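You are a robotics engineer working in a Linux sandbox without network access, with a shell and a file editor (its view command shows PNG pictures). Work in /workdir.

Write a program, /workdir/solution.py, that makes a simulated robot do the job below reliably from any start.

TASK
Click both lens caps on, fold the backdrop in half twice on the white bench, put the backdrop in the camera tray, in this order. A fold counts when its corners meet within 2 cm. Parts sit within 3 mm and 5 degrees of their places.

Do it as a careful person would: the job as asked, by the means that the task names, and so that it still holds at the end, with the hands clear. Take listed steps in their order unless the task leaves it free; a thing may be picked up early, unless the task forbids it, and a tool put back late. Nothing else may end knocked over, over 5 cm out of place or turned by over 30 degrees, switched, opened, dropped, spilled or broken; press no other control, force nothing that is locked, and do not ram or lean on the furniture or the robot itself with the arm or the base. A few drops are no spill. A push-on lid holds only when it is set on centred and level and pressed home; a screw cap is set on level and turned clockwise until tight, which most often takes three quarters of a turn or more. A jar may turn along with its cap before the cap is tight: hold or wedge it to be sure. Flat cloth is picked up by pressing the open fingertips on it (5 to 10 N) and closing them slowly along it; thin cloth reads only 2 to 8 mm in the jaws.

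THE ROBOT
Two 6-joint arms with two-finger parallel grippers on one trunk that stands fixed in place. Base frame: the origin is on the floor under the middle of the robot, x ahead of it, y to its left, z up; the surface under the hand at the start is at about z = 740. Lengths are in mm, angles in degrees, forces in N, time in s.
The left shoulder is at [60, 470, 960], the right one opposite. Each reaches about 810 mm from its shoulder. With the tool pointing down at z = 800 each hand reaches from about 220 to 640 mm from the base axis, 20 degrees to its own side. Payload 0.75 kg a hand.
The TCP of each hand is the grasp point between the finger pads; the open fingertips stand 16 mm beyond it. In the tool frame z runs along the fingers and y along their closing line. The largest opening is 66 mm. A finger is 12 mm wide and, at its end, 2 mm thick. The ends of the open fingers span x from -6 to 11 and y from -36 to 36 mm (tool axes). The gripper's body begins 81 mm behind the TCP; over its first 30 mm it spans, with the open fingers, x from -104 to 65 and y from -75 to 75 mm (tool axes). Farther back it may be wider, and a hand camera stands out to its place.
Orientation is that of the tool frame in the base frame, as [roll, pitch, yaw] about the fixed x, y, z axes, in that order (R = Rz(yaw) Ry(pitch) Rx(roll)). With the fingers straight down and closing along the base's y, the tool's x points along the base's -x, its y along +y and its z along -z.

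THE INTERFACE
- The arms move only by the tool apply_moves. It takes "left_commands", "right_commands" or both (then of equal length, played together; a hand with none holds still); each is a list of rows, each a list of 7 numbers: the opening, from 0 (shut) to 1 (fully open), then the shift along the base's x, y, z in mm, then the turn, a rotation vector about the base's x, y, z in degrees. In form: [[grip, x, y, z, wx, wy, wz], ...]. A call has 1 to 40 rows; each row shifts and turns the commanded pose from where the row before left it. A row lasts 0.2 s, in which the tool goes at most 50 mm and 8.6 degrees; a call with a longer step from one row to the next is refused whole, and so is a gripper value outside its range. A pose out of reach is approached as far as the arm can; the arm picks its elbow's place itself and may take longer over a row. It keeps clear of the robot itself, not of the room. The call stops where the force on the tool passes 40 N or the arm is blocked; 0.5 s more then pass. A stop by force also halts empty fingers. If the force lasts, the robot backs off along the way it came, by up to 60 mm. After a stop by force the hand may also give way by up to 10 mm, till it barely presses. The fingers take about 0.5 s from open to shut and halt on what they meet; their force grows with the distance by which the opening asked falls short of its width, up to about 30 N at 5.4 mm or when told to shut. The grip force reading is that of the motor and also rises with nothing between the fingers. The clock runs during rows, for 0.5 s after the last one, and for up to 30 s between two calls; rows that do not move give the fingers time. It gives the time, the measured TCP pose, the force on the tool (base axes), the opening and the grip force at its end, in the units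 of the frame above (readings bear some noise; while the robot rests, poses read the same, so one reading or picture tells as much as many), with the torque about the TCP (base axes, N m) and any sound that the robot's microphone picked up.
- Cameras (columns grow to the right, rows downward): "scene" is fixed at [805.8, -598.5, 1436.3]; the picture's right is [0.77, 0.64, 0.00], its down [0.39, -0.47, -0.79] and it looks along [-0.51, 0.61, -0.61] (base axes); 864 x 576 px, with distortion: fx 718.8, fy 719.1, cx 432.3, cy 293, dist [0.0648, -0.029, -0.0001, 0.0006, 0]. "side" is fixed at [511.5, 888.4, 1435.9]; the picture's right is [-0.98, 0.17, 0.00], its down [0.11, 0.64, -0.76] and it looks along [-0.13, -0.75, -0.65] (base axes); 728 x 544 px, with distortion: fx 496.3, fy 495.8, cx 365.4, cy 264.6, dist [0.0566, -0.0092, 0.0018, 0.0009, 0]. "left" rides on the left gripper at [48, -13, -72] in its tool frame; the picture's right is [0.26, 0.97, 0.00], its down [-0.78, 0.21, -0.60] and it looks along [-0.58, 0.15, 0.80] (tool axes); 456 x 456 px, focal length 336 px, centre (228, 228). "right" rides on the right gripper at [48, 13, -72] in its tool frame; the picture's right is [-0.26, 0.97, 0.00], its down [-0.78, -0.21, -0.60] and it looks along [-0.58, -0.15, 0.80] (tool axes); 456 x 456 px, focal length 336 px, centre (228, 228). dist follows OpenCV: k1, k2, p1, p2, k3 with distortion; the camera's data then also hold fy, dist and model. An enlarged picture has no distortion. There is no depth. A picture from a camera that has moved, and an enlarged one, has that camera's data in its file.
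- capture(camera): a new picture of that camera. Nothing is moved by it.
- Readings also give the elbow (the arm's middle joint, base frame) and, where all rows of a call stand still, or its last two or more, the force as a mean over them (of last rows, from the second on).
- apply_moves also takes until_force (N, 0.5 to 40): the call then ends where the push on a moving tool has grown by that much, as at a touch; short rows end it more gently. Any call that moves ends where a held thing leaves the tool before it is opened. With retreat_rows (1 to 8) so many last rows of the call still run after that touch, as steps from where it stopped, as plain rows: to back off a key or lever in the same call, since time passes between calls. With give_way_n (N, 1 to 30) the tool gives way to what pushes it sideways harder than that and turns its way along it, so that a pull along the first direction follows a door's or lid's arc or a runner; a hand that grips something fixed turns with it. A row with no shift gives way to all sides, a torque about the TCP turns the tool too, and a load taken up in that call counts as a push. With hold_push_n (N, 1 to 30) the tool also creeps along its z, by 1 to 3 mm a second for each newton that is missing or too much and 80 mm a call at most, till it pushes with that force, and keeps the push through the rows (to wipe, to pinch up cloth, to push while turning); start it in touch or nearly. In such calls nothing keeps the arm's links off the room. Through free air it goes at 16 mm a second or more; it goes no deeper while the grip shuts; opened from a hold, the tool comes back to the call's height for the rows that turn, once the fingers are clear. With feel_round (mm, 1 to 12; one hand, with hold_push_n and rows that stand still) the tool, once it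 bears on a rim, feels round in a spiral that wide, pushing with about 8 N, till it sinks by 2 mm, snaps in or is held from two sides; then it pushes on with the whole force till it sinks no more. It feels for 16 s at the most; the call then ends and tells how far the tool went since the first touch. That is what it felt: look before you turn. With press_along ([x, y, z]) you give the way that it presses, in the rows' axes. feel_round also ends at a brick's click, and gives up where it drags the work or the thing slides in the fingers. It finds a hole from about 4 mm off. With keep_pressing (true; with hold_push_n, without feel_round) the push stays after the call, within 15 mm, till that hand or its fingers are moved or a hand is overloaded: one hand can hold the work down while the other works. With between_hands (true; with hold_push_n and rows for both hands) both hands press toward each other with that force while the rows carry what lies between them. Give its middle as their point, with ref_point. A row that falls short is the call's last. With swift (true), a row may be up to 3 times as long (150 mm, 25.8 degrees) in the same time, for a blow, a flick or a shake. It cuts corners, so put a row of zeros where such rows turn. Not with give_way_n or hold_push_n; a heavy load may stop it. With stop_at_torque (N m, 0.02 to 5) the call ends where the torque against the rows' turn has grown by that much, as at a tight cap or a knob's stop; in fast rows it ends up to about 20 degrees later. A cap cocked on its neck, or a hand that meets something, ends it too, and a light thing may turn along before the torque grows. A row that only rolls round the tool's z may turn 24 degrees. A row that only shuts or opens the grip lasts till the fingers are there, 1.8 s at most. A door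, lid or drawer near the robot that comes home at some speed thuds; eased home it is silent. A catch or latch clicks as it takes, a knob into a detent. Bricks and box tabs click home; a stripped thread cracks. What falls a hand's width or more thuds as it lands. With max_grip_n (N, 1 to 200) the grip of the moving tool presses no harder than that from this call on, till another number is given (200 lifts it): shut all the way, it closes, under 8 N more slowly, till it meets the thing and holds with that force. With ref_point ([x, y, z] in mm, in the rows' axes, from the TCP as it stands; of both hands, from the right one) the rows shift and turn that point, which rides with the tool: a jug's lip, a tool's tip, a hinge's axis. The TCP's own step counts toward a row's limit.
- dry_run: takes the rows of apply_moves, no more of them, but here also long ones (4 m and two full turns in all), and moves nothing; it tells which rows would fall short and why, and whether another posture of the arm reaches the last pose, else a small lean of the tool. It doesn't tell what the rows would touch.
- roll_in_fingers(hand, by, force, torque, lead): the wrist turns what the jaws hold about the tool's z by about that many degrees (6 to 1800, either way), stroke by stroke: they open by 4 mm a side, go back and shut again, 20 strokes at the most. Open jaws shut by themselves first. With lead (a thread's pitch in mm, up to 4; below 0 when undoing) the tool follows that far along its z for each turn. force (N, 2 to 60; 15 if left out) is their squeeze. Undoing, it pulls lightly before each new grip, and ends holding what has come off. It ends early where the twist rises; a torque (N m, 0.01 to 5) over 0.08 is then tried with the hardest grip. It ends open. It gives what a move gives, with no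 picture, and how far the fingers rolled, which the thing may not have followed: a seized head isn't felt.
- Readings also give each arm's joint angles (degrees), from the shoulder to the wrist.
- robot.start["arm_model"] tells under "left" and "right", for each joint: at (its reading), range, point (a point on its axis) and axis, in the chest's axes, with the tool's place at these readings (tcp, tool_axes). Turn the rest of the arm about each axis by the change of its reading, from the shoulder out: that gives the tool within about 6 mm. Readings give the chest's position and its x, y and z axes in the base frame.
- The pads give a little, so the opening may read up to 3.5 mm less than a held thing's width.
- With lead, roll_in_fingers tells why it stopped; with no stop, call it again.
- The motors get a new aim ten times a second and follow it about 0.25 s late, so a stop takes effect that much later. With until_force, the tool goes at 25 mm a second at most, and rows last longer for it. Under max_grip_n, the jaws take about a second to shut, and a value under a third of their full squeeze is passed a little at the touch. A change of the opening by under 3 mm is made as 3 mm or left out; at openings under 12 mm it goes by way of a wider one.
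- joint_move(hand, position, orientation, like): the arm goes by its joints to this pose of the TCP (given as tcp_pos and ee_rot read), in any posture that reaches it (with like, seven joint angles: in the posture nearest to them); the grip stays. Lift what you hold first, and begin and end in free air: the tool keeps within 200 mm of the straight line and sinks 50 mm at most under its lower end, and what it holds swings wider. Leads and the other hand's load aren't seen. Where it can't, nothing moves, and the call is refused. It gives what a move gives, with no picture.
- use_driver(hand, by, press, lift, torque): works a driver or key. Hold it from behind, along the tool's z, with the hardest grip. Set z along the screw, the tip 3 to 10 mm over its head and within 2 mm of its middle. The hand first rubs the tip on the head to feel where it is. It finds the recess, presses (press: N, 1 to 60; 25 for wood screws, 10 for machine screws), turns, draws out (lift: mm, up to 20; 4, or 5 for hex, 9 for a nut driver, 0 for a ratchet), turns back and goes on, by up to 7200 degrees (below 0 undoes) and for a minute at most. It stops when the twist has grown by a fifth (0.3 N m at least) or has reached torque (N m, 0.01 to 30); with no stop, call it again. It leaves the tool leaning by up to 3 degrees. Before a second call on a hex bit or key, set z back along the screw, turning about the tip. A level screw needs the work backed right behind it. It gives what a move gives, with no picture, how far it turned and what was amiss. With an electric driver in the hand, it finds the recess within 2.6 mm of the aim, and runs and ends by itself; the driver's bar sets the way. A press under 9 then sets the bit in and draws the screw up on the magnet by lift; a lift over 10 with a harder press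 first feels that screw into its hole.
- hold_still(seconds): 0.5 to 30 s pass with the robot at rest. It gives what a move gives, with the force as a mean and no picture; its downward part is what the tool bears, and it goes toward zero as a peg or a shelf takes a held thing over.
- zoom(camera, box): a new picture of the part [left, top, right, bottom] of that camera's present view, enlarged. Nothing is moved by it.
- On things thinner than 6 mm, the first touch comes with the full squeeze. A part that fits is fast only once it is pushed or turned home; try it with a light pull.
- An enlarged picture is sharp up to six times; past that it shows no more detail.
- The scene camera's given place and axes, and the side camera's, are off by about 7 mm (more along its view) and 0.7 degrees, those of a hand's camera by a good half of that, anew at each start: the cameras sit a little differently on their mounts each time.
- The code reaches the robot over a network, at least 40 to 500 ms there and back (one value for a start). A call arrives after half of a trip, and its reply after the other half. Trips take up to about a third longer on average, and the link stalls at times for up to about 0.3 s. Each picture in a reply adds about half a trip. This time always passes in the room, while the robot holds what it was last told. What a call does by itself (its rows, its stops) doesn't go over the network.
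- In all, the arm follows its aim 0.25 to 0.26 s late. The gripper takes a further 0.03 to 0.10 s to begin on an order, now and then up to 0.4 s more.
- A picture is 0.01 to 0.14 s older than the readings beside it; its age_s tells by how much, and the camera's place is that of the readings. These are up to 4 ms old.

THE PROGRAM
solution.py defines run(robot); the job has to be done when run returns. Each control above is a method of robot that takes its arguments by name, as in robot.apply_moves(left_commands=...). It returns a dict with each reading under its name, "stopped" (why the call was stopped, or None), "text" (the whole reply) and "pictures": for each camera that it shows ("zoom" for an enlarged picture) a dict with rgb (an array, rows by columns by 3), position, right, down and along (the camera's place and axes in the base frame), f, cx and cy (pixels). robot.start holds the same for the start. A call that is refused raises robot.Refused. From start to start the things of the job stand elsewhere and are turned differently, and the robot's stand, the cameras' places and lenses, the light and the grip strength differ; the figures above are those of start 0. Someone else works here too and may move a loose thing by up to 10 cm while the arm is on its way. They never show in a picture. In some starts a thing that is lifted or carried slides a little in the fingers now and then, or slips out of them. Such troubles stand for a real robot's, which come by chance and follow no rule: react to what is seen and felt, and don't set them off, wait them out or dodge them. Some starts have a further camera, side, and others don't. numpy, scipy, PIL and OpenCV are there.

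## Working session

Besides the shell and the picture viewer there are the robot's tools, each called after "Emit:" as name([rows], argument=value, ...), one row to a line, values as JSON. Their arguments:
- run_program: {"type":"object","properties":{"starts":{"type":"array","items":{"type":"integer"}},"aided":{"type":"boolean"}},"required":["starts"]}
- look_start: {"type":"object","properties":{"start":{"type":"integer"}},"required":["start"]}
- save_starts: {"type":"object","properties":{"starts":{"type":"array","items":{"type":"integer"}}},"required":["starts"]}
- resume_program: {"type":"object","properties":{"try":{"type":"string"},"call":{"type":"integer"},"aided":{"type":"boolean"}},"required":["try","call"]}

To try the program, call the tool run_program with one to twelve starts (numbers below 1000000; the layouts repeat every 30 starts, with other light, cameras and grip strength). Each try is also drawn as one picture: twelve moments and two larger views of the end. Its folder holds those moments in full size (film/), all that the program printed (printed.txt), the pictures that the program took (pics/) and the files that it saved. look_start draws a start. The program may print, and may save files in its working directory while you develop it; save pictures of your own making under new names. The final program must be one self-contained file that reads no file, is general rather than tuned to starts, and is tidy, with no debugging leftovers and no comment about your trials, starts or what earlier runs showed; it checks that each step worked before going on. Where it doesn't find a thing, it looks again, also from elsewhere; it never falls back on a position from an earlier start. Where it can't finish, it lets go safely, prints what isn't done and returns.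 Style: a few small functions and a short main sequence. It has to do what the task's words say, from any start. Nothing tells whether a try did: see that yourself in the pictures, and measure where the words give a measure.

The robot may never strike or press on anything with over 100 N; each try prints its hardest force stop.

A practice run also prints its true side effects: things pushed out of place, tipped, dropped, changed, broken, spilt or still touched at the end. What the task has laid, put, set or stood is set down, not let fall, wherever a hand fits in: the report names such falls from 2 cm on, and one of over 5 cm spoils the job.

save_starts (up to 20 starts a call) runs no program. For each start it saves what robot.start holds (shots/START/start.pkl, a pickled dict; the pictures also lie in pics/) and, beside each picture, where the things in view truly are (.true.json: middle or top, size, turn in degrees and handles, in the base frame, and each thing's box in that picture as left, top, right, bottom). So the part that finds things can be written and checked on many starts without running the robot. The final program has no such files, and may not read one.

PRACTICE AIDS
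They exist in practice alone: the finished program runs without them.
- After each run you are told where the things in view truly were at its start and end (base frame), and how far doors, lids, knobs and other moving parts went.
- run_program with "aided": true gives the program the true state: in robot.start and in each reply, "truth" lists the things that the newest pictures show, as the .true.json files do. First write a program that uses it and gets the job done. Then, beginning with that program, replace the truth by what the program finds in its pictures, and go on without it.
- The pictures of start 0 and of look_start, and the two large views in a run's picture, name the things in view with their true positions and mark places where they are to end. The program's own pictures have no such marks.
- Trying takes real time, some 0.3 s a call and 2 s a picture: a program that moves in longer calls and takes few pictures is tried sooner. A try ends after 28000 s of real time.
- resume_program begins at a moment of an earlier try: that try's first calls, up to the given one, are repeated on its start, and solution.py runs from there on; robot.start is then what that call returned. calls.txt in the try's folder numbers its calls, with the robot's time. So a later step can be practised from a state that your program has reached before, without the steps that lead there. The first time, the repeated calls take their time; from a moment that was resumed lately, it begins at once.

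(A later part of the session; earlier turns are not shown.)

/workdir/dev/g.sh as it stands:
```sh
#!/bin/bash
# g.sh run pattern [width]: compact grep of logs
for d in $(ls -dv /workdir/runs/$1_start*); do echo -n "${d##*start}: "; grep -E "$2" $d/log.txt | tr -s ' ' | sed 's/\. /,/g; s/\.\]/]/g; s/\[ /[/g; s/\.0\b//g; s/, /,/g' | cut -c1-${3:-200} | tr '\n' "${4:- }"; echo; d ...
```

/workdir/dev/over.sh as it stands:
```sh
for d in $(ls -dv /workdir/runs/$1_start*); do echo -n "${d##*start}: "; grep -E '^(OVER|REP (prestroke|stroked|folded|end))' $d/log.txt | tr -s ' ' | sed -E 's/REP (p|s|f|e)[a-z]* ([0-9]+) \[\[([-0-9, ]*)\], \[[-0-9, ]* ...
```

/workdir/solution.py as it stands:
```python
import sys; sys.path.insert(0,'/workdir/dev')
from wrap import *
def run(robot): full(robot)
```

Emit:
run_program(starts=[50,51,52,53,54,55,56,57,58,59,60,61], aided=true)

```text
start 50: the program ran to its end; ended at 282 s after 187 calls; force stops 0; side effects: none; picture: runs/047_start50/film.png
truly, at the start (base frame, mm): lens cap middle [294.0, -271.0, 747.0], turned -56.0 degrees; lens cap middle [353.0, -358.0, 747.0], turned -69.0 degrees; backdrop middle [495.0, 29.0, 751.0], its own corners [[350.0, 154.0, 741.0], [403.0, -125.0, 741.0], [639.0, -96.0, 741.0], [592.0, 188.0, 741.0]], 53% lying open; white bench top [595.0, 470.0, 740.0], turned -90.0 degrees; backdrop tray top [465.0, 405.0, 744.0], turned -90.0 degrees; camera tray middle [465.0, 405.0, 757.0], turned -90.0 degrees
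truly, at the end (base frame, mm): lens cap middle [529.0, -290.0, 821.0], turned -56.0 degrees; lens cap middle [461.0, -290.0, 821.0], turned -77.0 degrees; backdrop middle [451.0, 403.0, 749.0], its own corners [[526.0, 307.0, 749.0], [528.0, 312.0, 745.0], [530.0, 310.0, 747.0], [530.0, 312.0, 748.0]], 25% lying open; white bench top [595.0, 470.0, 740.0], turned -90.0 degrees; backdrop tray top [465.0, 405.0, 744.0], turned -90.0 degrees; camera tray middle [465.0, 405.0, 757.0], turned -90.0 degrees; stack tube middle [525.0, 610.0, 790.0], turned -90.0 degrees; test slug middle [395.0, 640.0, 752.0], turned -90.0 degrees; test slug middle [375.0, 720.0, 752.0], turned -90.0 degrees; tube bridge middle [515.0, 710.0, 763.0], turned -95.0 degrees; filter bowl middle [575.0, -630.0, 790.0], turned -90.0 degrees

start 51: the program ran to its end; ended at 269 s after 204 calls; force stops 0; side effects: none; picture: runs/047_start51/film.png
truly, at the start (base frame, mm): lens cap middle [489.0, -148.0, 747.0], turned -97.0 degrees; lens cap middle [358.0, -327.0, 747.0], turned -76.0 degrees; backdrop middle [495.0, 29.0, 751.0], its own corners [[350.0, 154.0, 741.0], [403.0, -125.0, 741.0], [639.0, -96.0, 741.0], [592.0, 188.0, 741.0]], 53% lying open; white bench top [595.0, 470.0, 740.0], turned -90.0 degrees; backdrop tray top [465.0, 405.0, 744.0], turned -90.0 degrees; camera tray middle [465.0, 405.0, 757.0], turned -90.0 degrees
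truly, at the end (base frame, mm): lens cap middle [529.0, -290.0, 821.0], turned -34.0 degrees; lens cap middle [461.0, -290.0, 821.0], turned -76.0 degrees; backdrop middle [463.0, 397.0, 749.0], its own corners [[540.0, 301.0, 749.0], [541.0, 304.0, 746.0], [538.0, 299.0, 747.0], [543.0, 307.0, 748.0]], 26% lying open; white bench top [595.0, 470.0, 740.0], turned -90.0 degrees; backdrop tray top [465.0, 405.0, 744.0], turned -90.0 degrees; camera tray middle [465.0, 405.0, 757.0], turned -90.0 degrees; stack tube middle [525.0, 610.0, 790.0], turned -90.0 degrees; test slug middle [395.0, 640.0, 752.0], turned -90.0 degrees; test slug middle [375.0, 720.0, 752.0], turned -90.0 degrees; tube bridge middle [515.0, 710.0, 763.0], turned -95.0 degrees; filter bowl middle [575.0, -630.0, 790.0], turned -90.0 degrees

start 52: the program ran to its end; ended at 284 s after 193 calls; force stops 0; side effects: none; picture: runs/047_start52/film.png
truly, at the start (base frame, mm): lens cap middle [366.0, -177.0, 747.0], turned -69.0 degrees; lens cap middle [370.0, -307.0, 747.0], turned -67.0 degrees; backdrop middle [495.0, 29.0, 751.0], its own corners [[350.0, 154.0, 741.0], [403.0, -125.0, 741.0], [639.0, -96.0, 741.0], [592.0, 188.0, 741.0]], 53% lying open; white bench top [595.0, 470.0, 740.0], turned -90.0 degrees; backdrop tray top [465.0, 405.0, 744.0], turned -90.0 degrees; camera tray middle [465.0, 405.0, 757.0], turned -90.0 degrees
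truly, at the end (base frame, mm): lens cap middle [529.0, -290.0, 821.0], turned -70.0 degrees; lens cap middle [461.0, -290.0, 821.0], turned -68.0 degrees; backdrop middle [455.0, 398.0, 749.0], its own corners [[520.0, 296.0, 750.0], [526.0, 299.0, 746.0], [525.0, 296.0, 747.0], [526.0, 299.0, 749.0]], 27% lying open; white bench top [595.0, 470.0, 740.0], turned -90.0 degrees; backdrop tray top [465.0, 405.0, 744.0], turned -90.0 degrees; camera tray middle [465.0, 405.0, 757.0], turned -90.0 degrees; stack tube middle [525.0, 610.0, 790.0], turned -90.0 degrees; test slug middle [395.0, 640.0, 752.0], turned -90.0 degrees; test slug middle [375.0, 720.0, 752.0], turned -90.0 degrees; tube bridge middle [515.0, 710.0, 763.0], turned -95.0 degrees; filter bowl middle [575.0, -630.0, 790.0], turned -90.0 degrees

start 53: the program ran to its end; ended at 288 s after 186 calls; force stops 0; side effects: none; picture: runs/047_start53/film.png
truly, at the start (base frame, mm): lens cap middle [377.0, -188.0, 747.0], turned -100.0 degrees; lens cap middle [295.0, -289.0, 747.0], turned -64.0 degrees; backdrop middle [495.0, 29.0, 751.0], its own corners [[350.0, 154.0, 741.0], [403.0, -125.0, 741.0], [639.0, -96.0, 741.0], [592.0, 188.0, 741.0]], 53% lying open; white bench top [595.0, 470.0, 740.0], turned -90.0 degrees; backdrop tray top [465.0, 405.0, 744.0], turned -90.0 degrees; camera tray middle [465.0, 405.0, 757.0], turned -90.0 degrees
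truly, at the end (base frame, mm): lens cap middle [461.0, -290.0, 821.0], turned -100.0 degrees; lens cap middle [529.0, -290.0, 821.0], turned -61.0 degrees; backdrop middle [458.0, 394.0, 750.0], its own corners [[533.0, 300.0, 750.0], [534.0, 298.0, 745.0], [535.0, 296.0, 747.0], [535.0, 301.0, 749.0]], 27% lying open; white bench top [595.0, 470.0, 740.0], turned -90.0 degrees; backdrop tray top [465.0, 405.0, 744.0], turned -90.0 degrees; camera tray middle [465.0, 405.0, 757.0], turned -90.0 degrees; stack tube middle [525.0, 610.0, 790.0], turned -90.0 degrees; test slug middle [395.0, 640.0, 752.0], turned -90.0 degrees; test slug middle [375.0, 720.0, 752.0], turned -90.0 degrees; tube bridge middle [515.0, 710.0, 763.0], turned -95.0 degrees; filter bowl middle [575.0, -630.0, 790.0], turned -90.0 degrees

start 54: the program ran to its end; ended at 247 s after 189 calls; force stops 0; side effects: none; picture: runs/047_start54/film.png
truly, at the start (base frame, mm): lens cap middle [410.0, -165.0, 747.0], turned -57.0 degrees; lens cap middle [333.0, -223.0, 747.0], turned -97.0 degrees; backdrop middle [495.0, 29.0, 751.0], its own corners [[350.0, 154.0, 741.0], [403.0, -125.0, 741.0], [639.0, -96.0, 741.0], [592.0, 188.0, 741.0]], 53% lying open; white bench top [595.0, 470.0, 740.0], turned -90.0 degrees; backdrop tray top [465.0, 405.0, 744.0], turned -90.0 degrees; camera tray middle [465.0, 405.0, 757.0], turned -90.0 degrees
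truly, at the end (base frame, mm): lens cap middle [529.0, -290.0, 821.0], turned -120.0 degrees; lens cap middle [461.0, -290.0, 821.0], turned -98.0 degrees; backdrop middle [458.0, 398.0, 749.0], its own corners [[525.0, 299.0, 750.0], [531.0, 298.0, 746.0], [528.0, 298.0, 747.0], [528.0, 300.0, 749.0]], 26% lying open; white bench top [595.0, 470.0, 740.0], turned -90.0 degrees; backdrop tray top [465.0, 405.0, 744.0], turned -90.0 degrees; camera tray middle [465.0, 405.0, 757.0], turned -90.0 degrees; stack tube middle [525.0, 610.0, 790.0], turned -90.0 degrees; test slug middle [395.0, 640.0, 752.0], turned -90.0 degrees; tube bridge middle [515.0, 710.0, 763.0], turned -95.0 degrees; test slug middle [375.0, 720.0, 752.0], turned -90.0 degrees; filter bowl middle [575.0, -630.0, 790.0], turned -90.0 degrees

start 55: the program ran to its end; ended at 265 s after 187 calls; force stops 0; side effects: none; picture: runs/047_start55/film.png
truly, at the start (base frame, mm): lens cap middle [425.0, -196.0, 747.0], turned -76.0 degrees; lens cap middle [329.0, -273.0, 747.0], turned -108.0 degrees; backdrop middle [495.0, 29.0, 751.0], its own corners [[350.0, 154.0, 741.0], [403.0, -125.0, 741.0], [639.0, -96.0, 741.0], [592.0, 188.0, 741.0]], 53% lying open; white bench top [595.0, 470.0, 740.0], turned -90.0 degrees; backdrop tray top [465.0, 405.0, 744.0], turned -90.0 degrees; camera tray middle [465.0, 405.0, 757.0], turned -90.0 degrees
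truly, at the end (base frame, mm): lens cap middle [461.0, -290.0, 821.0], turned -46.0 degrees; lens cap middle [529.0, -290.0, 821.0], turned -103.0 degrees; backdrop middle [464.0, 389.0, 750.0], its own corners [[542.0, 303.0, 750.0], [542.0, 292.0, 746.0], [542.0, 288.0, 748.0], [544.0, 303.0, 749.0]], 27% lying open; white bench top [595.0, 470.0, 740.0], turned -90.0 degrees; backdrop tray top [465.0, 405.0, 744.0], turned -90.0 degrees; camera tray middle [465.0, 405.0, 757.0], turned -90.0 degrees; stack tube middle [525.0, 610.0, 790.0], turned -90.0 degrees; test slug middle [395.0, 640.0, 752.0], turned -90.0 degrees; test slug middle [375.0, 720.0, 752.0], turned -90.0 degrees; tube bridge middle [515.0, 710.0, 763.0], turned -95.0 degrees; filter bowl middle [575.0, -630.0, 790.0], turned -90.0 degrees

start 56: the program ran to its end; ended at 314 s after 197 calls; force stops 0; side effects: none; picture: runs/047_start56/film.png
truly, at the start (base frame, mm): lens cap middle [374.0, -193.0, 747.0], turned -104.0 degrees; lens cap middle [318.0, -276.0, 747.0], turned -72.0 degrees; backdrop middle [495.0, 29.0, 751.0], its own corners [[350.0, 154.0, 741.0], [403.0, -125.0, 741.0], [639.0, -96.0, 741.0], [592.0, 188.0, 741.0]], 53% lying open; white bench top [595.0, 470.0, 740.0], turned -90.0 degrees; backdrop tray top [465.0, 405.0, 744.0], turned -90.0 degrees; camera tray middle [465.0, 405.0, 757.0], turned -90.0 degrees
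truly, at the end (base frame, mm): lens cap middle [529.0, -290.0, 821.0], turned -100.0 degrees; lens cap middle [461.0, -290.0, 821.0], turned -72.0 degrees; backdrop middle [462.0, 394.0, 749.0], its own corners [[542.0, 308.0, 749.0], [548.0, 305.0, 746.0], [547.0, 300.0, 747.0], [547.0, 312.0, 749.0]], 27% lying open; white bench top [595.0, 470.0, 740.0], turned -90.0 degrees; backdrop tray top [465.0, 405.0, 744.0], turned -90.0 degrees; camera tray middle [465.0, 405.0, 757.0], turned -90.0 degrees; stack tube middle [525.0, 610.0, 790.0], turned -90.0 degrees; test slug middle [395.0, 640.0, 752.0], turned -90.0 degrees; test slug middle [375.0, 720.0, 752.0], turned -90.0 degrees; tube bridge middle [515.0, 710.0, 763.0], turned -95.0 degrees; filter bowl middle [575.0, -630.0, 790.0], turned -90.0 degrees

start 57: the program ran to its end; ended at 244 s after 196 calls; force stops 0; side effects: none; picture: runs/047_start57/film.png
truly, at the start (base frame, mm): lens cap middle [375.0, -175.0, 747.0], turned -75.0 degrees; lens cap middle [371.0, -284.0, 747.0], turned -104.0 degrees; backdrop middle [495.0, 29.0, 751.0], its own corners [[350.0, 154.0, 741.0], [403.0, -125.0, 741.0], [639.0, -96.0, 741.0], [592.0, 188.0, 741.0]], 53% lying open; white bench top [595.0, 470.0, 740.0], turned -90.0 degrees; backdrop tray top [465.0, 405.0, 744.0], turned -90.0 degrees; camera tray middle [465.0, 405.0, 757.0], turned -90.0 degrees
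truly, at the end (base frame, mm): lens cap middle [461.0, -290.0, 821.0], turned -85.0 degrees; lens cap middle [529.0, -290.0, 821.0], turned -104.0 degrees; backdrop middle [455.0, 399.0, 749.0], its own corners [[533.0, 304.0, 748.0], [526.0, 306.0, 745.0], [531.0, 305.0, 747.0], [536.0, 305.0, 747.0]], 27% lying open; white bench top [595.0, 470.0, 740.0], turned -90.0 degrees; backdrop tray top [465.0, 405.0, 744.0], turned -90.0 degrees; camera tray middle [465.0, 405.0, 757.0], turned -90.0 degrees; stack tube middle [525.0, 610.0, 790.0], turned -90.0 degrees; test slug middle [395.0, 640.0, 752.0], turned -90.0 degrees; tube bridge middle [515.0, 710.0, 763.0], turned -95.0 degrees; test slug middle [375.0, 720.0, 752.0], turned -90.0 degrees; filter bowl middle [575.0, -630.0, 790.0], turned -90.0 degrees

start 58: the program ran to its end; ended at 302 s after 197 calls; force stops 0; side effects: none; picture: runs/047_start58/film.png
truly, at the start (base frame, mm): lens cap middle [503.0, -205.0, 747.0], turned -91.0 degrees; lens cap middle [356.0, -198.0, 747.0], turned -123.0 degrees; backdrop middle [495.0, 29.0, 751.0], its own corners [[350.0, 154.0, 741.0], [403.0, -125.0, 741.0], [639.0, -96.0, 741.0], [592.0, 188.0, 741.0]], 53% lying open; white bench top [595.0, 470.0, 740.0], turned -90.0 degrees; backdrop tray top [465.0, 405.0, 744.0], turned -90.0 degrees
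truly, at the end (base frame, mm): lens cap middle [461.0, -290.0, 821.0], turned -12.0 degrees; lens cap middle [529.0, -290.0, 821.0], turned -123.0 degrees; backdrop middle [462.0, 399.0, 749.0], its own corners [[529.0, 289.0, 747.0], [525.0, 300.0, 745.0], [522.0, 291.0, 745.0], [535.0, 306.0, 747.0]], 27% lying open; white bench top [595.0, 470.0, 740.0], turned -90.0 degrees; backdrop tray top [465.0, 405.0, 744.0], turned -90.0 degrees; camera tray middle [465.0, 405.0, 757.0], turned -90.0 degrees; stack tube middle [525.0, 610.0, 790.0], turned -90.0 degrees; test slug middle [395.0, 640.0, 752.0], turned -90.0 degrees; tube bridge middle [515.0, 710.0, 763.0], turned -95.0 degrees; test slug middle [375.0, 720.0, 752.0], turned -90.0 degrees; filter bowl middle [575.0, -630.0, 790.0], turned -90.0 degrees

start 59: the program ran to its end; ended at 275 s after 185 calls; force stops 0; side effects: none; picture: runs/047_start59/film.png
truly, at the start (base frame, mm): lens cap middle [498.0, -178.0, 747.0], turned -109.0 degrees; lens cap middle [300.0, -213.0, 747.0], turned -57.0 degrees; backdrop middle [495.0, 29.0, 751.0], its own corners [[350.0, 154.0, 741.0], [403.0, -125.0, 741.0], [639.0, -96.0, 741.0], [592.0, 188.0, 741.0]], 53% lying open; white bench top [595.0, 470.0, 740.0], turned -90.0 degrees; backdrop tray top [465.0, 405.0, 744.0], turned -90.0 degrees; camera tray middle [465.0, 405.0, 757.0], turned -90.0 degrees
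truly, at the end (base frame, mm): lens cap middle [461.0, -290.0, 821.0], turned -58.0 degrees; lens cap middle [529.0, -290.0, 821.0], turned -57.0 degrees; backdrop middle [461.0, 403.0, 749.0], its own corners [[539.0, 310.0, 749.0], [536.0, 310.0, 746.0], [538.0, 308.0, 748.0], [544.0, 314.0, 748.0]], 28% lying open; white bench top [595.0, 470.0, 740.0], turned -90.0 degrees; backdrop tray top [465.0, 405.0, 744.0], turned -90.0 degrees; camera tray middle [465.0, 405.0, 757.0], turned -90.0 degrees; stack tube middle [525.0, 610.0, 790.0], turned -90.0 degrees; test slug middle [395.0, 640.0, 752.0], turned -90.0 degrees; tube bridge middle [515.0, 710.0, 763.0], turned -95.0 degrees; test slug middle [375.0, 720.0, 752.0], turned -90.0 degrees; filter bowl middle [575.0, -630.0, 790.0], turned -90.0 degrees

start 60: the program ran to its end; ended at 258 s after 187 calls; force stops 0; side effects: none; picture: runs/047_start60/film.png
truly, at the start (base frame, mm): lens cap middle [328.0, -154.0, 747.0], turned -96.0 degrees; lens cap middle [311.0, -340.0, 747.0], turned -103.0 degrees; backdrop middle [495.0, 29.0, 751.0], its own corners [[350.0, 154.0, 741.0], [403.0, -125.0, 741.0], [639.0, -96.0, 741.0], [592.0, 188.0, 741.0]], 53% lying open; white bench top [595.0, 470.0, 740.0], turned -90.0 degrees; backdrop tray top [465.0, 405.0, 744.0], turned -90.0 degrees
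truly, at the end (base frame, mm): lens cap middle [529.0, -290.0, 821.0], turned -97.0 degrees; lens cap middle [461.0, -290.0, 821.0], turned -102.0 degrees; backdrop middle [464.0, 393.0, 749.0], its own corners [[544.0, 309.0, 750.0], [549.0, 301.0, 746.0], [548.0, 298.0, 748.0], [547.0, 310.0, 749.0]], 27% lying open; white bench top [595.0, 470.0, 740.0], turned -90.0 degrees; backdrop tray top [465.0, 405.0, 744.0], turned -90.0 degrees; camera tray middle [465.0, 405.0, 757.0], turned -90.0 degrees; stack tube middle [525.0, 610.0, 790.0], turned -90.0 degrees; test slug middle [395.0, 640.0, 752.0], turned -90.0 degrees; test slug middle [375.0, 720.0, 752.0], turned -90.0 degrees; tube bridge middle [515.0, 710.0, 763.0], turned -95.0 degrees; filter bowl middle [575.0, -630.0, 790.0], turned -90.0 degrees

start 61: the program ran to its end; ended at 325 s after 197 calls; force stops 0; side effects: none; picture: runs/047_start61/film.png
truly, at the start (base frame, mm): lens cap middle [291.0, -140.0, 747.0], turned -85.0 degrees; lens cap middle [406.0, -206.0, 747.0], turned -119.0 degrees; backdrop middle [495.0, 29.0, 751.0], its own corners [[350.0, 154.0, 741.0], [403.0, -125.0, 741.0], [639.0, -96.0, 741.0], [592.0, 188.0, 741.0]], 53% lying open; white bench top [595.0, 470.0, 740.0], turned -90.0 degrees; backdrop tray top [465.0, 405.0, 744.0], turned -90.0 degrees
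truly, at the end (base frame, mm): lens cap middle [529.0, -290.0, 821.0], turned -80.0 degrees; lens cap middle [461.0, -290.0, 821.0], turned -120.0 degrees; backdrop middle [460.0, 400.0, 749.0], its own corners [[535.0, 305.0, 749.0], [539.0, 307.0, 746.0], [537.0, 303.0, 747.0], [541.0, 310.0, 748.0]], 26% lying open; white bench top [595.0, 470.0, 740.0], turned -90.0 degrees; backdrop tray top [465.0, 405.0, 744.0], turned -90.0 degrees; camera tray middle [465.0, 405.0, 757.0], turned -90.0 degrees; stack tube middle [525.0, 610.0, 790.0], turned -90.0 degrees; test slug middle [395.0, 640.0, 752.0], turned -90.0 degrees; test slug middle [375.0, 720.0, 752.0], turned -90.0 degrees; tube bridge middle [515.0, 710.0, 763.0], turned -95.0 degrees; filter bowl middle [575.0, -630.0, 790.0], turned -90.0 degrees
```

```bash
cd /workdir && dev/g.sh 047 '^REP (folded|end)|TROUBLE' 60; dev/g.sh 047 '^(SLIDE|PICK F|PRESS F|TROUBLE|LOW|ADJ)|pop|force on|left the' 22; bash dev/over.sh 047 | head -60
```

```text
50: REP folded 19 [[-7,-14],[-1,4],[1,-4],[2,-2]] at [554,-175,7 REP end 7 [[-3,-4],[-1,1],[1,-1],[1,1]] at [530,310,747] 
51: REP folded 15 [[-4,-9],[3,4],[-3,-4],[4,3]] at [551,-173,743 REP end 9 [[0,0],[2,2],[-2,-2],[4,6]] at [538,299,747] 
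52: REP folded 14 [[-6,-9],[0,3],[0,-3],[4,-1]] at [551,-182,743 REP end 8 [[-6,-2],[0,2],[0,-2],[0,2]] at [525,296,747] 
53: REP folded 10 [[0,-8],[-1,2],[1,-2],[4,-2]] at [545,-172,743 REP end 5 [[-2,3],[0,1],[0,-1],[0,4]] at [535,296,747] 
54: REP folded 15 [[-7,-8],[2,4],[-2,-4],[-2,-3]] at [549,-181,7 REP end 7 [[-4,1],[2,0],[-2,0],[-2,2]] at [528,298,747] 
55: REP folded 15 [[1,-7],[-1,3],[1,-3],[8,7]] at [567,-173,743] REP end 15 [[0,13],[0,2],[0,-2],[2,13]] at [542,288,748] 
56: REP folded 15 [[-7,-7],[2,4],[-2,-4],[0,6]] at [569,-168,743 REP end 12 [[-6,6],[0,2],[0,-2],[0,10]] at [547,300,747] 
57: REP folded 11 [[2,-5],[-2,2],[2,-2],[8,0]] at [555,-180,743] REP end 10 [[4,-2],[-2,0],[2,0],[8,0]] at [531,305,747] 
58: REP folded 22 [[0,-10],[2,6],[-2,-6],[10,11]] at [566,-186,7 REP end 20 [[6,-6],[2,4],[-2,-4],[12,10]] at [522,291,745] 
59: REP folded 13 [[0,-7],[0,3],[0,-3],[8,4]] at [565,-175,743] REP end 9 [[2,1],[-1,1],[1,-1],[7,5]] at [538,308,748] 
60: REP folded 11 [[-5,-5],[0,4],[0,-4],[1,4]] at [560,-173,743] REP end 12 [[-4,10],[0,2],[0,-2],[-2,10]] at [548,298,748] 
61: REP folded 12 [[-2,-7],[1,4],[-1,-4],[6,2]] at [564,-177,742 REP end 8 [[-3,0],[1,2],[-1,-2],[3,5]] at [537,303,747] 
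50: ADJ {'left': 8,'right' ADJ {'left': 9,'right' SLIDE True SLIDE True LOW [-4,-5] [[-6,5,1], 
51: ADJ {'left': 10,'right ADJ {'left': 10,'right SLIDE True SLIDE False SLIDE True LOW None [[1,7,1],[1,3 LOW [-5,-7] [[0,7,1],[ 
52: ADJ {'left': 10,'right ADJ {'left': 10,'right SLIDE False SLIDE True SLIDE True LOW [2,-4] [[-5,-2,2], 
53: ADJ {'left': 10,'right ADJ {'left': 10,'right SLIDE True SLIDE True LOW [-1,3] [[-12,-1,1] 
54: ADJ {'left': 6,'right' ADJ {'left': 9,'right' SLIDE True SLIDE True LOW [0,-2] [[2,-3,2],[ 
55: ADJ {'left': 8,'right' ADJ {'left': 8,'right' SLIDE True SLIDE True LOW [1,-3] [[8,2,1],[7 
56: ADJ {'left': 11,'right ADJ {'left': 10,'right PICK False 66 SLIDE True SLIDE True LOW [1,-0] [[11,7,2],[ 
57: ADJ {'left': 9,'right' ADJ {'left': 9,'right' PICK False 66.1 SLIDE True SLIDE True LOW [1,-3] [[-4,-8,1], 
58: ADJ {'left': 9,'right' ADJ {'left': 9,'right' SLIDE True SLIDE True LOW None [[5,-3,1],[5, LOW [10,-5] [[12,-1,0] 
59: ADJ {'left': 10,'right ADJ {'left': 9,'right' SLIDE True SLIDE True LOW [-1,-3] [[-2,-5,1] 
60: ADJ {'left': 10,'right ADJ {'left': 10,'right SLIDE True SLIDE True LOW [2,-2] [[6,6,2],[3 
61: ADJ {'left': 9,'right' ADJ {'left': 9,'right' PICK False 66 SLIDE True SLIDE True LOW [4,-3] [[7,-1,1],[ 
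50: S44(25,16|32,27) [32 17](23,20|31,31) [17 11](6,8|14,20) [16 13](6,8|14,20) [6 -2](-8,-10|1,2) F19(-7,-14|2,-2) E7(-3,-4|1,1) 
51: [40 40](28,40|41,57) P70(26,36|39,54) S57(30,32|32,42) [36 33](33,34|35,45) [17 9](11,9|15,21) [17 8](11,9|15,21) [7 -5](-1,-5|6,8) F15(-4,-9|4,3) E9(0,0|4,6) 
52: S34(16,14|23,22) [25 18](15,18|21,25) [19 9](6,8|13,15) [19 9](6,8|13,15) [9 0](-6,-7|4,3) F14(-6,-9|4,-1) E8(-6,-2|0,2) 
53: S36(24,21|26,24) [28 20](22,22|24,27) [20 9](12,11|16,16) [20 9](12,11|16,16) [7 -6](-1,-5|3,0) F10(0,-8|4,-2) E5(-2,3|0,4) 
54: S46(27,26|30,30) [36 28](29,29|31,33) [20 7](12,9|16,15) [20 7](12,9|16,15) [5 -1](-5,-4|0,1) F15(-7,-8|-2,-3) E7(-4,1|-2,2) 
55: S43(23,23|26,32) [28 23](23,25|26,35) [17 6](9,8|15,20) [17 6](9,8|15,20) [10 -4](0,-4|7,9) F15(1,-7|8,7) E15(0,13|2,13) 
56: S43(19,15|24,30) [28 17](19,19|26,34) [18 9](9,8|15,23) [18 8](9,8|15,23) [6 -3](-6,-4|2,10) F15(-7,-7|0,6) E12(-6,6|0,10) 
57: S49(32,30|36,33) [34 29](30,30|33,34) [18 9](11,10|15,16) [18 9](11,10|15,16) [9 -4](-1,-3|6,3) F11(2,-5|8,0) E10(4,-2|8,0) 
58: [33 31](26,34|36,51) P62(24,29|34,46) S42(14,12|22,29) [23 17](16,18|23,35) [17 8](10,8|17,26) [17 8](10,8|17,26) [11 -6](2,-4|12,16) F22(0,-10|10,11) E20(6,-6|12,10) 
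59: S46(25,25|30,34) [30 25](24,27|28,36) [17 9](9,10|14,18) [17 8](9,10|14,18) [8 -6](-1,-3|7,7) F13(0,-7|8,4) E9(2,1|7,5) 
60: S43(23,20|28,29) [32 21](24,24|29,32) [19 10](8,9|14,19) [19 10](8,9|14,19) [5 -2](-6,-3|0,6) F11(-5,-5|1,4) E12(-4,10|-2,10) 
61: S40(19,21|24,28) [27 23](20,25|24,32) [18 6](7,8|13,16) [18 6](7,8|13,16) [11 -0](-2,-4|6,6) F12(-2,-7|6,2) E8(-3,0|3,5) 
```

View /workdir/runs/047_start58/film.png

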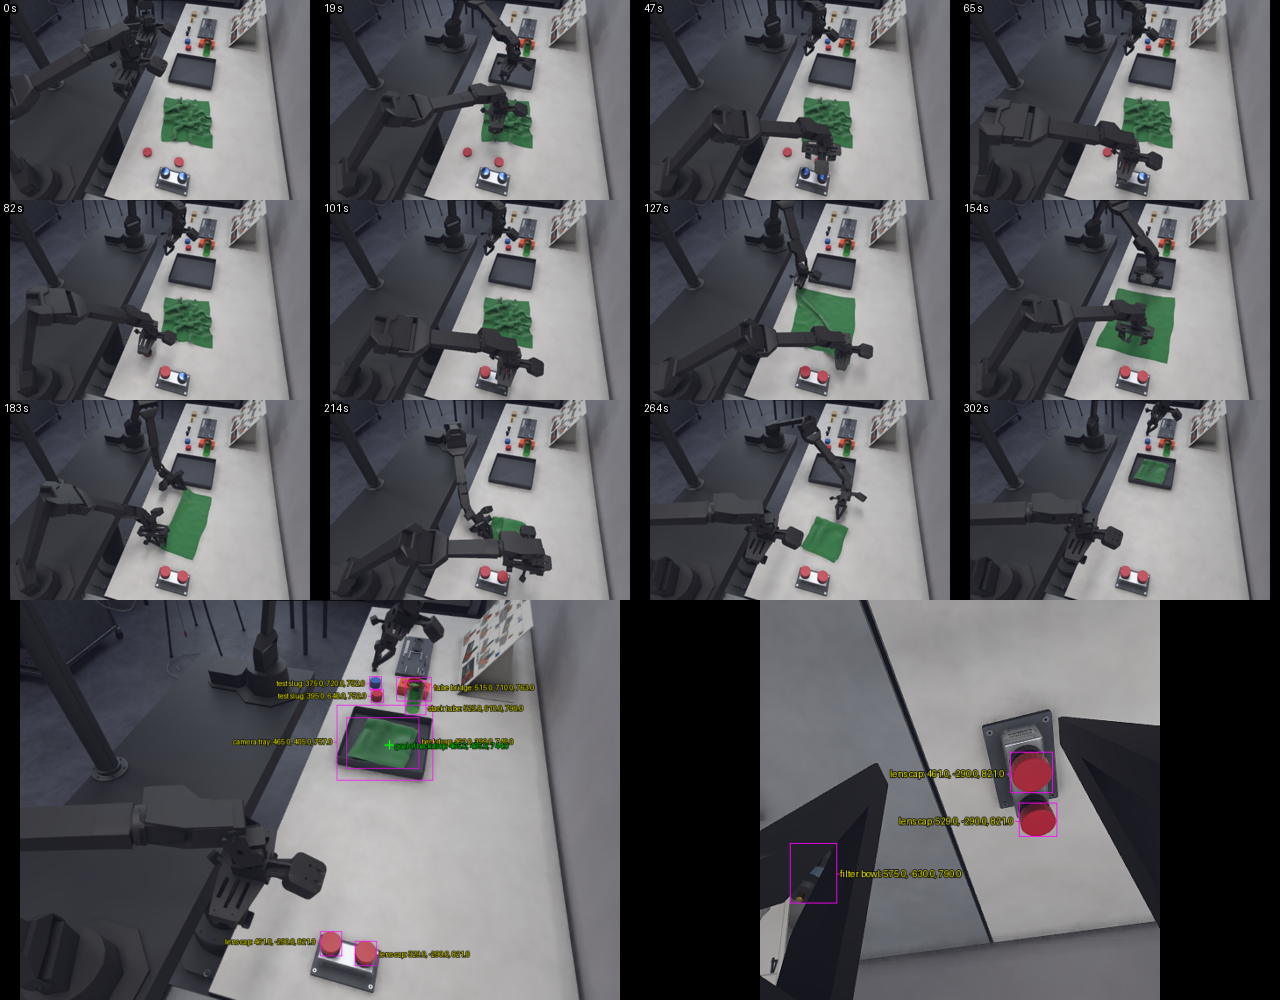

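```bash
cd /workdir && cp dev/sol.py solution.py && cp dev/sol.py dev/sol_048.py
```

```text
(no output)
```

Emit:
run_program(starts=[62,63,64,65,66,67,68,69,70,71,72,73])

```text
start 62: the program ran to its end; ended at 275 s after 181 calls; force stops 0; side effects: none; picture: runs/048_start62/film.png
truly, at the start (base frame, mm): lens cap middle [368.0, -241.0, 747.0], turned -97.0 degrees; lens cap middle [296.0, -319.0, 747.0], turned -55.0 degrees; backdrop middle [495.0, 29.0, 751.0], its own corners [[350.0, 154.0, 741.0], [403.0, -125.0, 741.0], [639.0, -96.0, 741.0], [592.0, 188.0, 741.0]], 53% lying open; white bench top [595.0, 470.0, 740.0], turned -90.0 degrees; backdrop tray top [465.0, 405.0, 744.0], turned -90.0 degrees
truly, at the end (base frame, mm): lens cap middle [461.0, -290.0, 821.0], turned -100.0 degrees; lens cap middle [529.0, -290.0, 821.0], turned -55.0 degrees; backdrop middle [455.0, 395.0, 749.0], its own corners [[530.0, 304.0, 749.0], [532.0, 300.0, 746.0], [534.0, 298.0, 748.0], [535.0, 307.0, 749.0]], 27% lying open; white bench top [595.0, 470.0, 740.0], turned -90.0 degrees; backdrop tray top [465.0, 405.0, 744.0], turned -90.0 degrees; camera tray middle [465.0, 405.0, 757.0], turned -90.0 degrees; stack tube middle [525.0, 610.0, 790.0], turned -90.0 degrees; test slug middle [395.0, 640.0, 752.0], turned -90.0 degrees; test slug middle [375.0, 720.0, 752.0], turned -90.0 degrees; tube bridge middle [515.0, 710.0, 763.0], turned -95.0 degrees; filter bowl middle [575.0, -630.0, 790.0], turned -90.0 degrees
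The lens caps are on, and the backdrop lies folded in the camera tray.

start 63: the program ran to its end; ended at 285 s after 193 calls; force stops 0; side effects: none; picture: runs/048_start63/film.png
truly, at the start (base frame, mm): lens cap middle [406.0, -155.0, 747.0], turned -75.0 degrees; lens cap middle [300.0, -248.0, 747.0], turned -113.0 degrees; backdrop middle [495.0, 29.0, 751.0], its own corners [[350.0, 154.0, 741.0], [403.0, -125.0, 741.0], [639.0, -96.0, 741.0], [592.0, 188.0, 741.0]], 53% lying open; white bench top [595.0, 470.0, 740.0], turned -90.0 degrees; backdrop tray top [465.0, 405.0, 744.0], turned -90.0 degrees; camera tray middle [465.0, 405.0, 757.0], turned -90.0 degrees
truly, at the end (base frame, mm): lens cap middle [529.0, -290.0, 821.0], turned -146.0 degrees; lens cap middle [461.0, -290.0, 821.0], turned -113.0 degrees; backdrop middle [453.0, 397.0, 750.0], its own corners [[530.0, 304.0, 749.0], [527.0, 300.0, 746.0], [526.0, 298.0, 748.0], [533.0, 308.0, 748.0]], 27% lying open; white bench top [595.0, 470.0, 740.0], turned -90.0 degrees; backdrop tray top [465.0, 405.0, 744.0], turned -90.0 degrees; camera tray middle [465.0, 405.0, 757.0], turned -90.0 degrees; stack tube middle [525.0, 610.0, 790.0], turned -90.0 degrees; test slug middle [395.0, 640.0, 752.0], turned -90.0 degrees; test slug middle [375.0, 720.0, 752.0], turned -90.0 degrees; tube bridge middle [515.0, 710.0, 763.0], turned -95.0 degrees; filter bowl middle [575.0, -630.0, 790.0], turned -90.0 degrees
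The lens caps are on, and the backdrop lies folded in the camera tray.

start 64: the program ran to its end; ended at 264 s after 182 calls; force stops 0; side effects: none; picture: runs/048_start64/film.png
truly, at the start (base frame, mm): lens cap middle [350.0, -252.0, 747.0], turned -69.0 degrees; lens cap middle [290.0, -349.0, 747.0], turned -94.0 degrees; backdrop middle [495.0, 29.0, 751.0], its own corners [[350.0, 154.0, 741.0], [403.0, -125.0, 741.0], [639.0, -96.0, 741.0], [592.0, 188.0, 741.0]], 53% lying open; white bench top [595.0, 470.0, 740.0], turned -90.0 degrees; backdrop tray top [465.0, 405.0, 744.0], turned -90.0 degrees; camera tray middle [465.0, 405.0, 757.0], turned -90.0 degrees
truly, at the end (base frame, mm): lens cap middle [461.0, -290.0, 821.0], turned -69.0 degrees; lens cap middle [529.0, -290.0, 821.0], turned -102.0 degrees; backdrop middle [454.0, 395.0, 749.0], its own corners [[531.0, 302.0, 749.0], [535.0, 302.0, 745.0], [535.0, 299.0, 747.0], [535.0, 307.0, 749.0]], 27% lying open; white bench top [595.0, 470.0, 740.0], turned -90.0 degrees; backdrop tray top [465.0, 405.0, 744.0], turned -90.0 degrees; camera tray middle [465.0, 405.0, 757.0], turned -90.0 degrees; stack tube middle [525.0, 610.0, 790.0], turned -90.0 degrees; test slug middle [395.0, 640.0, 752.0], turned -90.0 degrees; tube bridge middle [515.0, 710.0, 763.0], turned -95.0 degrees; test slug middle [375.0, 720.0, 752.0], turned -90.0 degrees; filter bowl middle [575.0, -630.0, 790.0], turned -90.0 degrees
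The lens caps are on, and the backdrop lies folded in the camera tray.

start 65: the program ran to its end; ended at 240 s after 183 calls; force stops 0; side effects: none; picture: runs/048_start65/film.png
truly, at the start (base frame, mm): lens cap middle [324.0, -154.0, 747.0], turned -76.0 degrees; lens cap middle [325.0, -229.0, 747.0], turned -124.0 degrees; backdrop middle [495.0, 29.0, 751.0], its own corners [[350.0, 154.0, 741.0], [403.0, -125.0, 741.0], [639.0, -96.0, 741.0], [592.0, 188.0, 741.0]], 53% lying open; white bench top [595.0, 470.0, 740.0], turned -90.0 degrees; backdrop tray top [465.0, 405.0, 744.0], turned -90.0 degrees; camera tray middle [465.0, 405.0, 757.0], turned -90.0 degrees
truly, at the end (base frame, mm): lens cap middle [529.0, -290.0, 821.0], turned -77.0 degrees; lens cap middle [461.0, -290.0, 821.0], turned -83.0 degrees; backdrop middle [451.0, 399.0, 749.0], its own corners [[524.0, 300.0, 748.0], [521.0, 303.0, 745.0], [523.0, 302.0, 747.0], [529.0, 304.0, 747.0]], 27% lying open; white bench top [595.0, 470.0, 740.0], turned -90.0 degrees; backdrop tray top [465.0, 405.0, 744.0], turned -90.0 degrees; camera tray middle [465.0, 405.0, 757.0], turned -90.0 degrees; stack tube middle [525.0, 610.0, 790.0], turned -90.0 degrees; test slug middle [395.0, 640.0, 752.0], turned -90.0 degrees; tube bridge middle [515.0, 710.0, 763.0], turned -95.0 degrees; test slug middle [375.0, 720.0, 752.0], turned -90.0 degrees; filter bowl middle [575.0, -630.0, 790.0], turned -90.0 degrees
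The lens caps are on, and the backdrop lies folded in the camera tray.

start 66: the program ran to its end; ended at 279 s after 191 calls; force stops 0; side effects: none; picture: runs/048_start66/film.png
truly, at the start (base frame, mm): lens cap middle [403.0, -166.0, 747.0], turned -87.0 degrees; lens cap middle [341.0, -209.0, 747.0], turned -88.0 degrees; backdrop middle [495.0, 29.0, 751.0], its own corners [[350.0, 154.0, 741.0], [403.0, -125.0, 741.0], [639.0, -96.0, 741.0], [592.0, 188.0, 741.0]], 53% lying open; white bench top [595.0, 470.0, 740.0], turned -90.0 degrees; backdrop tray top [465.0, 405.0, 744.0], turned -90.0 degrees; camera tray middle [465.0, 405.0, 757.0], turned -90.0 degrees
truly, at the end (base frame, mm): lens cap middle [529.0, -290.0, 821.0], turned -138.0 degrees; lens cap middle [461.0, -290.0, 821.0], turned -79.0 degrees; backdrop middle [466.0, 392.0, 749.0], its own corners [[541.0, 305.0, 750.0], [538.0, 289.0, 747.0], [541.0, 288.0, 749.0], [542.0, 303.0, 748.0]], 27% lying open; white bench top [595.0, 470.0, 740.0], turned -90.0 degrees; backdrop tray top [465.0, 405.0, 744.0], turned -90.0 degrees; camera tray middle [465.0, 405.0, 757.0], turned -90.0 degrees; stack tube middle [525.0, 610.0, 790.0], turned -90.0 degrees; test slug middle [395.0, 640.0, 752.0], turned -90.0 degrees; test slug middle [375.0, 720.0, 752.0], turned -90.0 degrees; tube bridge middle [515.0, 710.0, 763.0], turned -95.0 degrees; filter bowl middle [575.0, -630.0, 790.0], turned -90.0 degrees
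The lens caps are on, and the backdrop lies folded in the camera tray.

start 67: the program ran to its end; ended at 230 s after 182 calls; force stops 0; side effects: none; picture: runs/048_start67/film.png
truly, at the start (base frame, mm): lens cap middle [380.0, -228.0, 747.0], turned -55.0 degrees; lens cap middle [288.0, -302.0, 747.0], turned -90.0 degrees; backdrop middle [495.0, 29.0, 751.0], its own corners [[350.0, 154.0, 741.0], [403.0, -125.0, 741.0], [639.0, -96.0, 741.0], [592.0, 188.0, 741.0]], 53% lying open; white bench top [595.0, 470.0, 740.0], turned -90.0 degrees; backdrop tray top [465.0, 405.0, 744.0], turned -90.0 degrees
truly, at the end (base frame, mm): lens cap middle [461.0, -290.0, 821.0], turned -56.0 degrees; lens cap middle [529.0, -290.0, 821.0], turned -80.0 degrees; backdrop middle [459.0, 398.0, 749.0], its own corners [[534.0, 305.0, 749.0], [536.0, 302.0, 745.0], [537.0, 301.0, 747.0], [538.0, 308.0, 749.0]], 27% lying open; white bench top [595.0, 470.0, 740.0], turned -90.0 degrees; backdrop tray top [465.0, 405.0, 744.0], turned -90.0 degrees; camera tray middle [465.0, 405.0, 757.0], turned -90.0 degrees; stack tube middle [525.0, 610.0, 790.0], turned -90.0 degrees; test slug middle [395.0, 640.0, 752.0], turned -90.0 degrees; tube bridge middle [515.0, 710.0, 763.0], turned -95.0 degrees; test slug middle [375.0, 720.0, 752.0], turned -90.0 degrees; filter bowl middle [575.0, -630.0, 790.0], turned -90.0 degrees
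The lens caps are on, and the backdrop lies folded in the camera tray.

start 68: the program ran to its end; ended at 218 s after 182 calls; force stops 0; side effects: none; picture: runs/048_start68/film.png
truly, at the start (base frame, mm): lens cap middle [495.0, -158.0, 747.0], turned -106.0 degrees; lens cap middle [343.0, -307.0, 747.0], turned -81.0 degrees; backdrop middle [495.0, 29.0, 751.0], its own corners [[350.0, 154.0, 741.0], [403.0, -125.0, 741.0], [639.0, -96.0, 741.0], [592.0, 188.0, 741.0]], 53% lying open; white bench top [595.0, 470.0, 740.0], turned -90.0 degrees; backdrop tray top [465.0, 405.0, 744.0], turned -90.0 degrees
truly, at the end (base frame, mm): lens cap middle [529.0, -290.0, 821.0], turned -66.0 degrees; lens cap middle [461.0, -290.0, 821.0], turned -80.0 degrees; backdrop middle [453.0, 391.0, 749.0], its own corners [[529.0, 296.0, 748.0], [527.0, 296.0, 745.0], [526.0, 292.0, 747.0], [533.0, 298.0, 747.0]], 28% lying open; white bench top [595.0, 470.0, 740.0], turned -90.0 degrees; backdrop tray top [465.0, 405.0, 744.0], turned -90.0 degrees; camera tray middle [465.0, 405.0, 757.0], turned -90.0 degrees; stack tube middle [525.0, 610.0, 790.0], turned -90.0 degrees; test slug middle [395.0, 640.0, 752.0], turned -90.0 degrees; test slug middle [375.0, 720.0, 752.0], turned -90.0 degrees; tube bridge middle [515.0, 710.0, 763.0], turned -95.0 degrees; filter bowl middle [575.0, -630.0, 790.0], turned -90.0 degrees
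The lens caps are on, and the backdrop lies folded in the camera tray.

start 69: the program ran to its end; ended at 241 s after 192 calls; force stops 0; side effects: none; picture: runs/048_start69/film.png
truly, at the start (base frame, mm): lens cap middle [403.0, -171.0, 747.0], turned -74.0 degrees; lens cap middle [357.0, -245.0, 747.0], turned -126.0 degrees; backdrop middle [495.0, 29.0, 751.0], its own corners [[350.0, 154.0, 741.0], [403.0, -125.0, 741.0], [639.0, -96.0, 741.0], [592.0, 188.0, 741.0]], 53% lying open; white bench top [595.0, 470.0, 740.0], turned -90.0 degrees; backdrop tray top [465.0, 405.0, 744.0], turned -90.0 degrees; camera tray middle [465.0, 405.0, 757.0], turned -90.0 degrees
truly, at the end (base frame, mm): lens cap middle [461.0, -290.0, 821.0], turned -124.0 degrees; lens cap middle [529.0, -290.0, 821.0], turned -125.0 degrees; backdrop middle [453.0, 395.0, 749.0], its own corners [[526.0, 299.0, 749.0], [529.0, 299.0, 746.0], [528.0, 294.0, 747.0], [529.0, 304.0, 748.0]], 27% lying open; white bench top [595.0, 470.0, 740.0], turned -90.0 degrees; backdrop tray top [465.0, 405.0, 744.0], turned -90.0 degrees; camera tray middle [465.0, 405.0, 757.0], turned -90.0 degrees; stack tube middle [525.0, 610.0, 790.0], turned -90.0 degrees; test slug middle [395.0, 640.0, 752.0], turned -90.0 degrees; test slug middle [375.0, 720.0, 752.0], turned -90.0 degrees; tube bridge middle [515.0, 710.0, 763.0], turned -95.0 degrees; filter bowl middle [575.0, -630.0, 790.0], turned -90.0 degrees
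The lens caps are on, and the backdrop lies folded in the camera tray.

start 70: the program ran to its end; ended at 291 s after 182 calls; force stops 0; side effects: none; picture: runs/048_start70/film.png
truly, at the start (base frame, mm): lens cap middle [332.0, -256.0, 747.0], turned -95.0 degrees; lens cap middle [372.0, -370.0, 747.0], turned -89.0 degrees; backdrop middle [495.0, 29.0, 751.0], its own corners [[350.0, 154.0, 741.0], [403.0, -125.0, 741.0], [639.0, -96.0, 741.0], [592.0, 188.0, 741.0]], 53% lying open; white bench top [595.0, 470.0, 740.0], turned -90.0 degrees; backdrop tray top [465.0, 405.0, 744.0], turned -90.0 degrees; camera tray middle [465.0, 405.0, 757.0], turned -90.0 degrees
truly, at the end (base frame, mm): lens cap middle [529.0, -290.0, 821.0], turned -100.0 degrees; lens cap middle [461.0, -290.0, 821.0], turned -89.0 degrees; backdrop middle [454.0, 396.0, 749.0], its own corners [[527.0, 302.0, 749.0], [532.0, 301.0, 745.0], [532.0, 300.0, 747.0], [530.0, 305.0, 749.0]], 27% lying open; white bench top [595.0, 470.0, 740.0], turned -90.0 degrees; backdrop tray top [465.0, 405.0, 744.0], turned -90.0 degrees; camera tray middle [465.0, 405.0, 757.0], turned -90.0 degrees; stack tube middle [525.0, 610.0, 790.0], turned -90.0 degrees; test slug middle [395.0, 640.0, 752.0], turned -90.0 degrees; test slug middle [375.0, 720.0, 752.0], turned -90.0 degrees; tube bridge middle [515.0, 710.0, 763.0], turned -95.0 degrees; filter bowl middle [575.0, -630.0, 790.0], turned -90.0 degrees
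The lens caps are on, and the backdrop lies folded in the camera tray.

start 71: the program ran to its end; ended at 290 s after 193 calls; force stops 0; side effects: none; picture: runs/048_start71/film.png
truly, at the start (base frame, mm): lens cap middle [296.0, -153.0, 747.0], turned -120.0 degrees; lens cap middle [358.0, -369.0, 747.0], turned -100.0 degrees; backdrop middle [495.0, 29.0, 751.0], its own corners [[350.0, 154.0, 741.0], [403.0, -125.0, 741.0], [639.0, -96.0, 741.0], [592.0, 188.0, 741.0]], 53% lying open; white bench top [595.0, 470.0, 740.0], turned -90.0 degrees; backdrop tray top [465.0, 405.0, 744.0], turned -90.0 degrees; camera tray middle [465.0, 405.0, 757.0], turned -90.0 degrees
truly, at the end (base frame, mm): lens cap middle [529.0, -290.0, 821.0], turned -121.0 degrees; lens cap middle [461.0, -290.0, 821.0], turned -99.0 degrees; backdrop middle [461.0, 395.0, 749.0], its own corners [[539.0, 304.0, 749.0], [544.0, 305.0, 745.0], [546.0, 302.0, 747.0], [543.0, 308.0, 749.0]], 26% lying open; white bench top [595.0, 470.0, 740.0], turned -90.0 degrees; backdrop tray top [465.0, 405.0, 744.0], turned -90.0 degrees; camera tray middle [465.0, 405.0, 757.0], turned -90.0 degrees; stack tube middle [525.0, 610.0, 790.0], turned -90.0 degrees; test slug middle [395.0, 640.0, 752.0], turned -90.0 degrees; test slug middle [375.0, 720.0, 752.0], turned -90.0 degrees; tube bridge middle [515.0, 710.0, 763.0], turned -95.0 degrees; filter bowl middle [575.0, -630.0, 790.0], turned -90.0 degrees
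The lens caps are on, and the backdrop lies folded in the camera tray.

start 72: the program ran to its end; ended at 247 s after 183 calls; force stops 0; side effects: none; picture: runs/048_start72/film.png
truly, at the start (base frame, mm): lens cap middle [409.0, -167.0, 747.0], turned -60.0 degrees; lens cap middle [326.0, -305.0, 747.0], turned -85.0 degrees; backdrop middle [495.0, 29.0, 751.0], its own corners [[350.0, 154.0, 741.0], [403.0, -125.0, 741.0], [639.0, -96.0, 741.0], [592.0, 188.0, 741.0]], 53% lying open; white bench top [595.0, 470.0, 740.0], turned -90.0 degrees; backdrop tray top [465.0, 405.0, 744.0], turned -90.0 degrees; camera tray middle [465.0, 405.0, 757.0], turned -90.0 degrees
truly, at the end (base frame, mm): lens cap middle [461.0, -290.0, 821.0], turned 0.0 degrees; lens cap middle [529.0, -290.0, 821.0], turned -85.0 degrees; backdrop middle [453.0, 401.0, 749.0], its own corners [[529.0, 303.0, 748.0], [526.0, 307.0, 745.0], [527.0, 304.0, 747.0], [533.0, 305.0, 747.0]], 28% lying open; white bench top [595.0, 470.0, 740.0], turned -90.0 degrees; backdrop tray top [465.0, 405.0, 744.0], turned -90.0 degrees; camera tray middle [465.0, 405.0, 757.0], turned -90.0 degrees; stack tube middle [525.0, 610.0, 790.0], turned -90.0 degrees; test slug middle [395.0, 640.0, 752.0], turned -90.0 degrees; test slug middle [375.0, 720.0, 752.0], turned -90.0 degrees; tube bridge middle [515.0, 710.0, 763.0], turned -95.0 degrees; filter bowl middle [575.0, -630.0, 790.0], turned -90.0 degrees
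The lens caps are on, and the backdrop lies folded in the camera tray.

start 73: the program ran to its end; ended at 262 s after 193 calls; force stops 0; side effects: none; picture: runs/048_start73/film.png
truly, at the start (base frame, mm): lens cap middle [357.0, -236.0, 747.0], turned -69.0 degrees; lens cap middle [336.0, -313.0, 747.0], turned -108.0 degrees; backdrop middle [495.0, 29.0, 751.0], its own corners [[350.0, 154.0, 741.0], [403.0, -125.0, 741.0], [639.0, -96.0, 741.0], [592.0, 188.0, 741.0]], 53% lying open; white bench top [595.0, 470.0, 740.0], turned -90.0 degrees; backdrop tray top [465.0, 405.0, 744.0], turned -90.0 degrees; camera tray middle [465.0, 405.0, 757.0], turned -90.0 degrees
truly, at the end (base frame, mm): lens cap middle [461.0, -290.0, 821.0], turned -90.0 degrees; lens cap middle [529.0, -290.0, 821.0], turned -103.0 degrees; backdrop middle [467.0, 390.0, 749.0], its own corners [[547.0, 308.0, 750.0], [548.0, 294.0, 746.0], [550.0, 292.0, 748.0], [550.0, 307.0, 748.0]], 28% lying open; white bench top [595.0, 470.0, 740.0], turned -90.0 degrees; backdrop tray top [465.0, 405.0, 744.0], turned -90.0 degrees; camera tray middle [465.0, 405.0, 757.0], turned -90.0 degrees; stack tube middle [525.0, 610.0, 790.0], turned -90.0 degrees; test slug middle [395.0, 640.0, 752.0], turned -90.0 degrees; test slug middle [375.0, 720.0, 752.0], turned -90.0 degrees; tube bridge middle [515.0, 710.0, 763.0], turned -95.0 degrees; filter bowl middle [575.0, -630.0, 790.0], turned -90.0 degrees
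The lens caps are on, and the backdrop lies folded in the camera tray.
```

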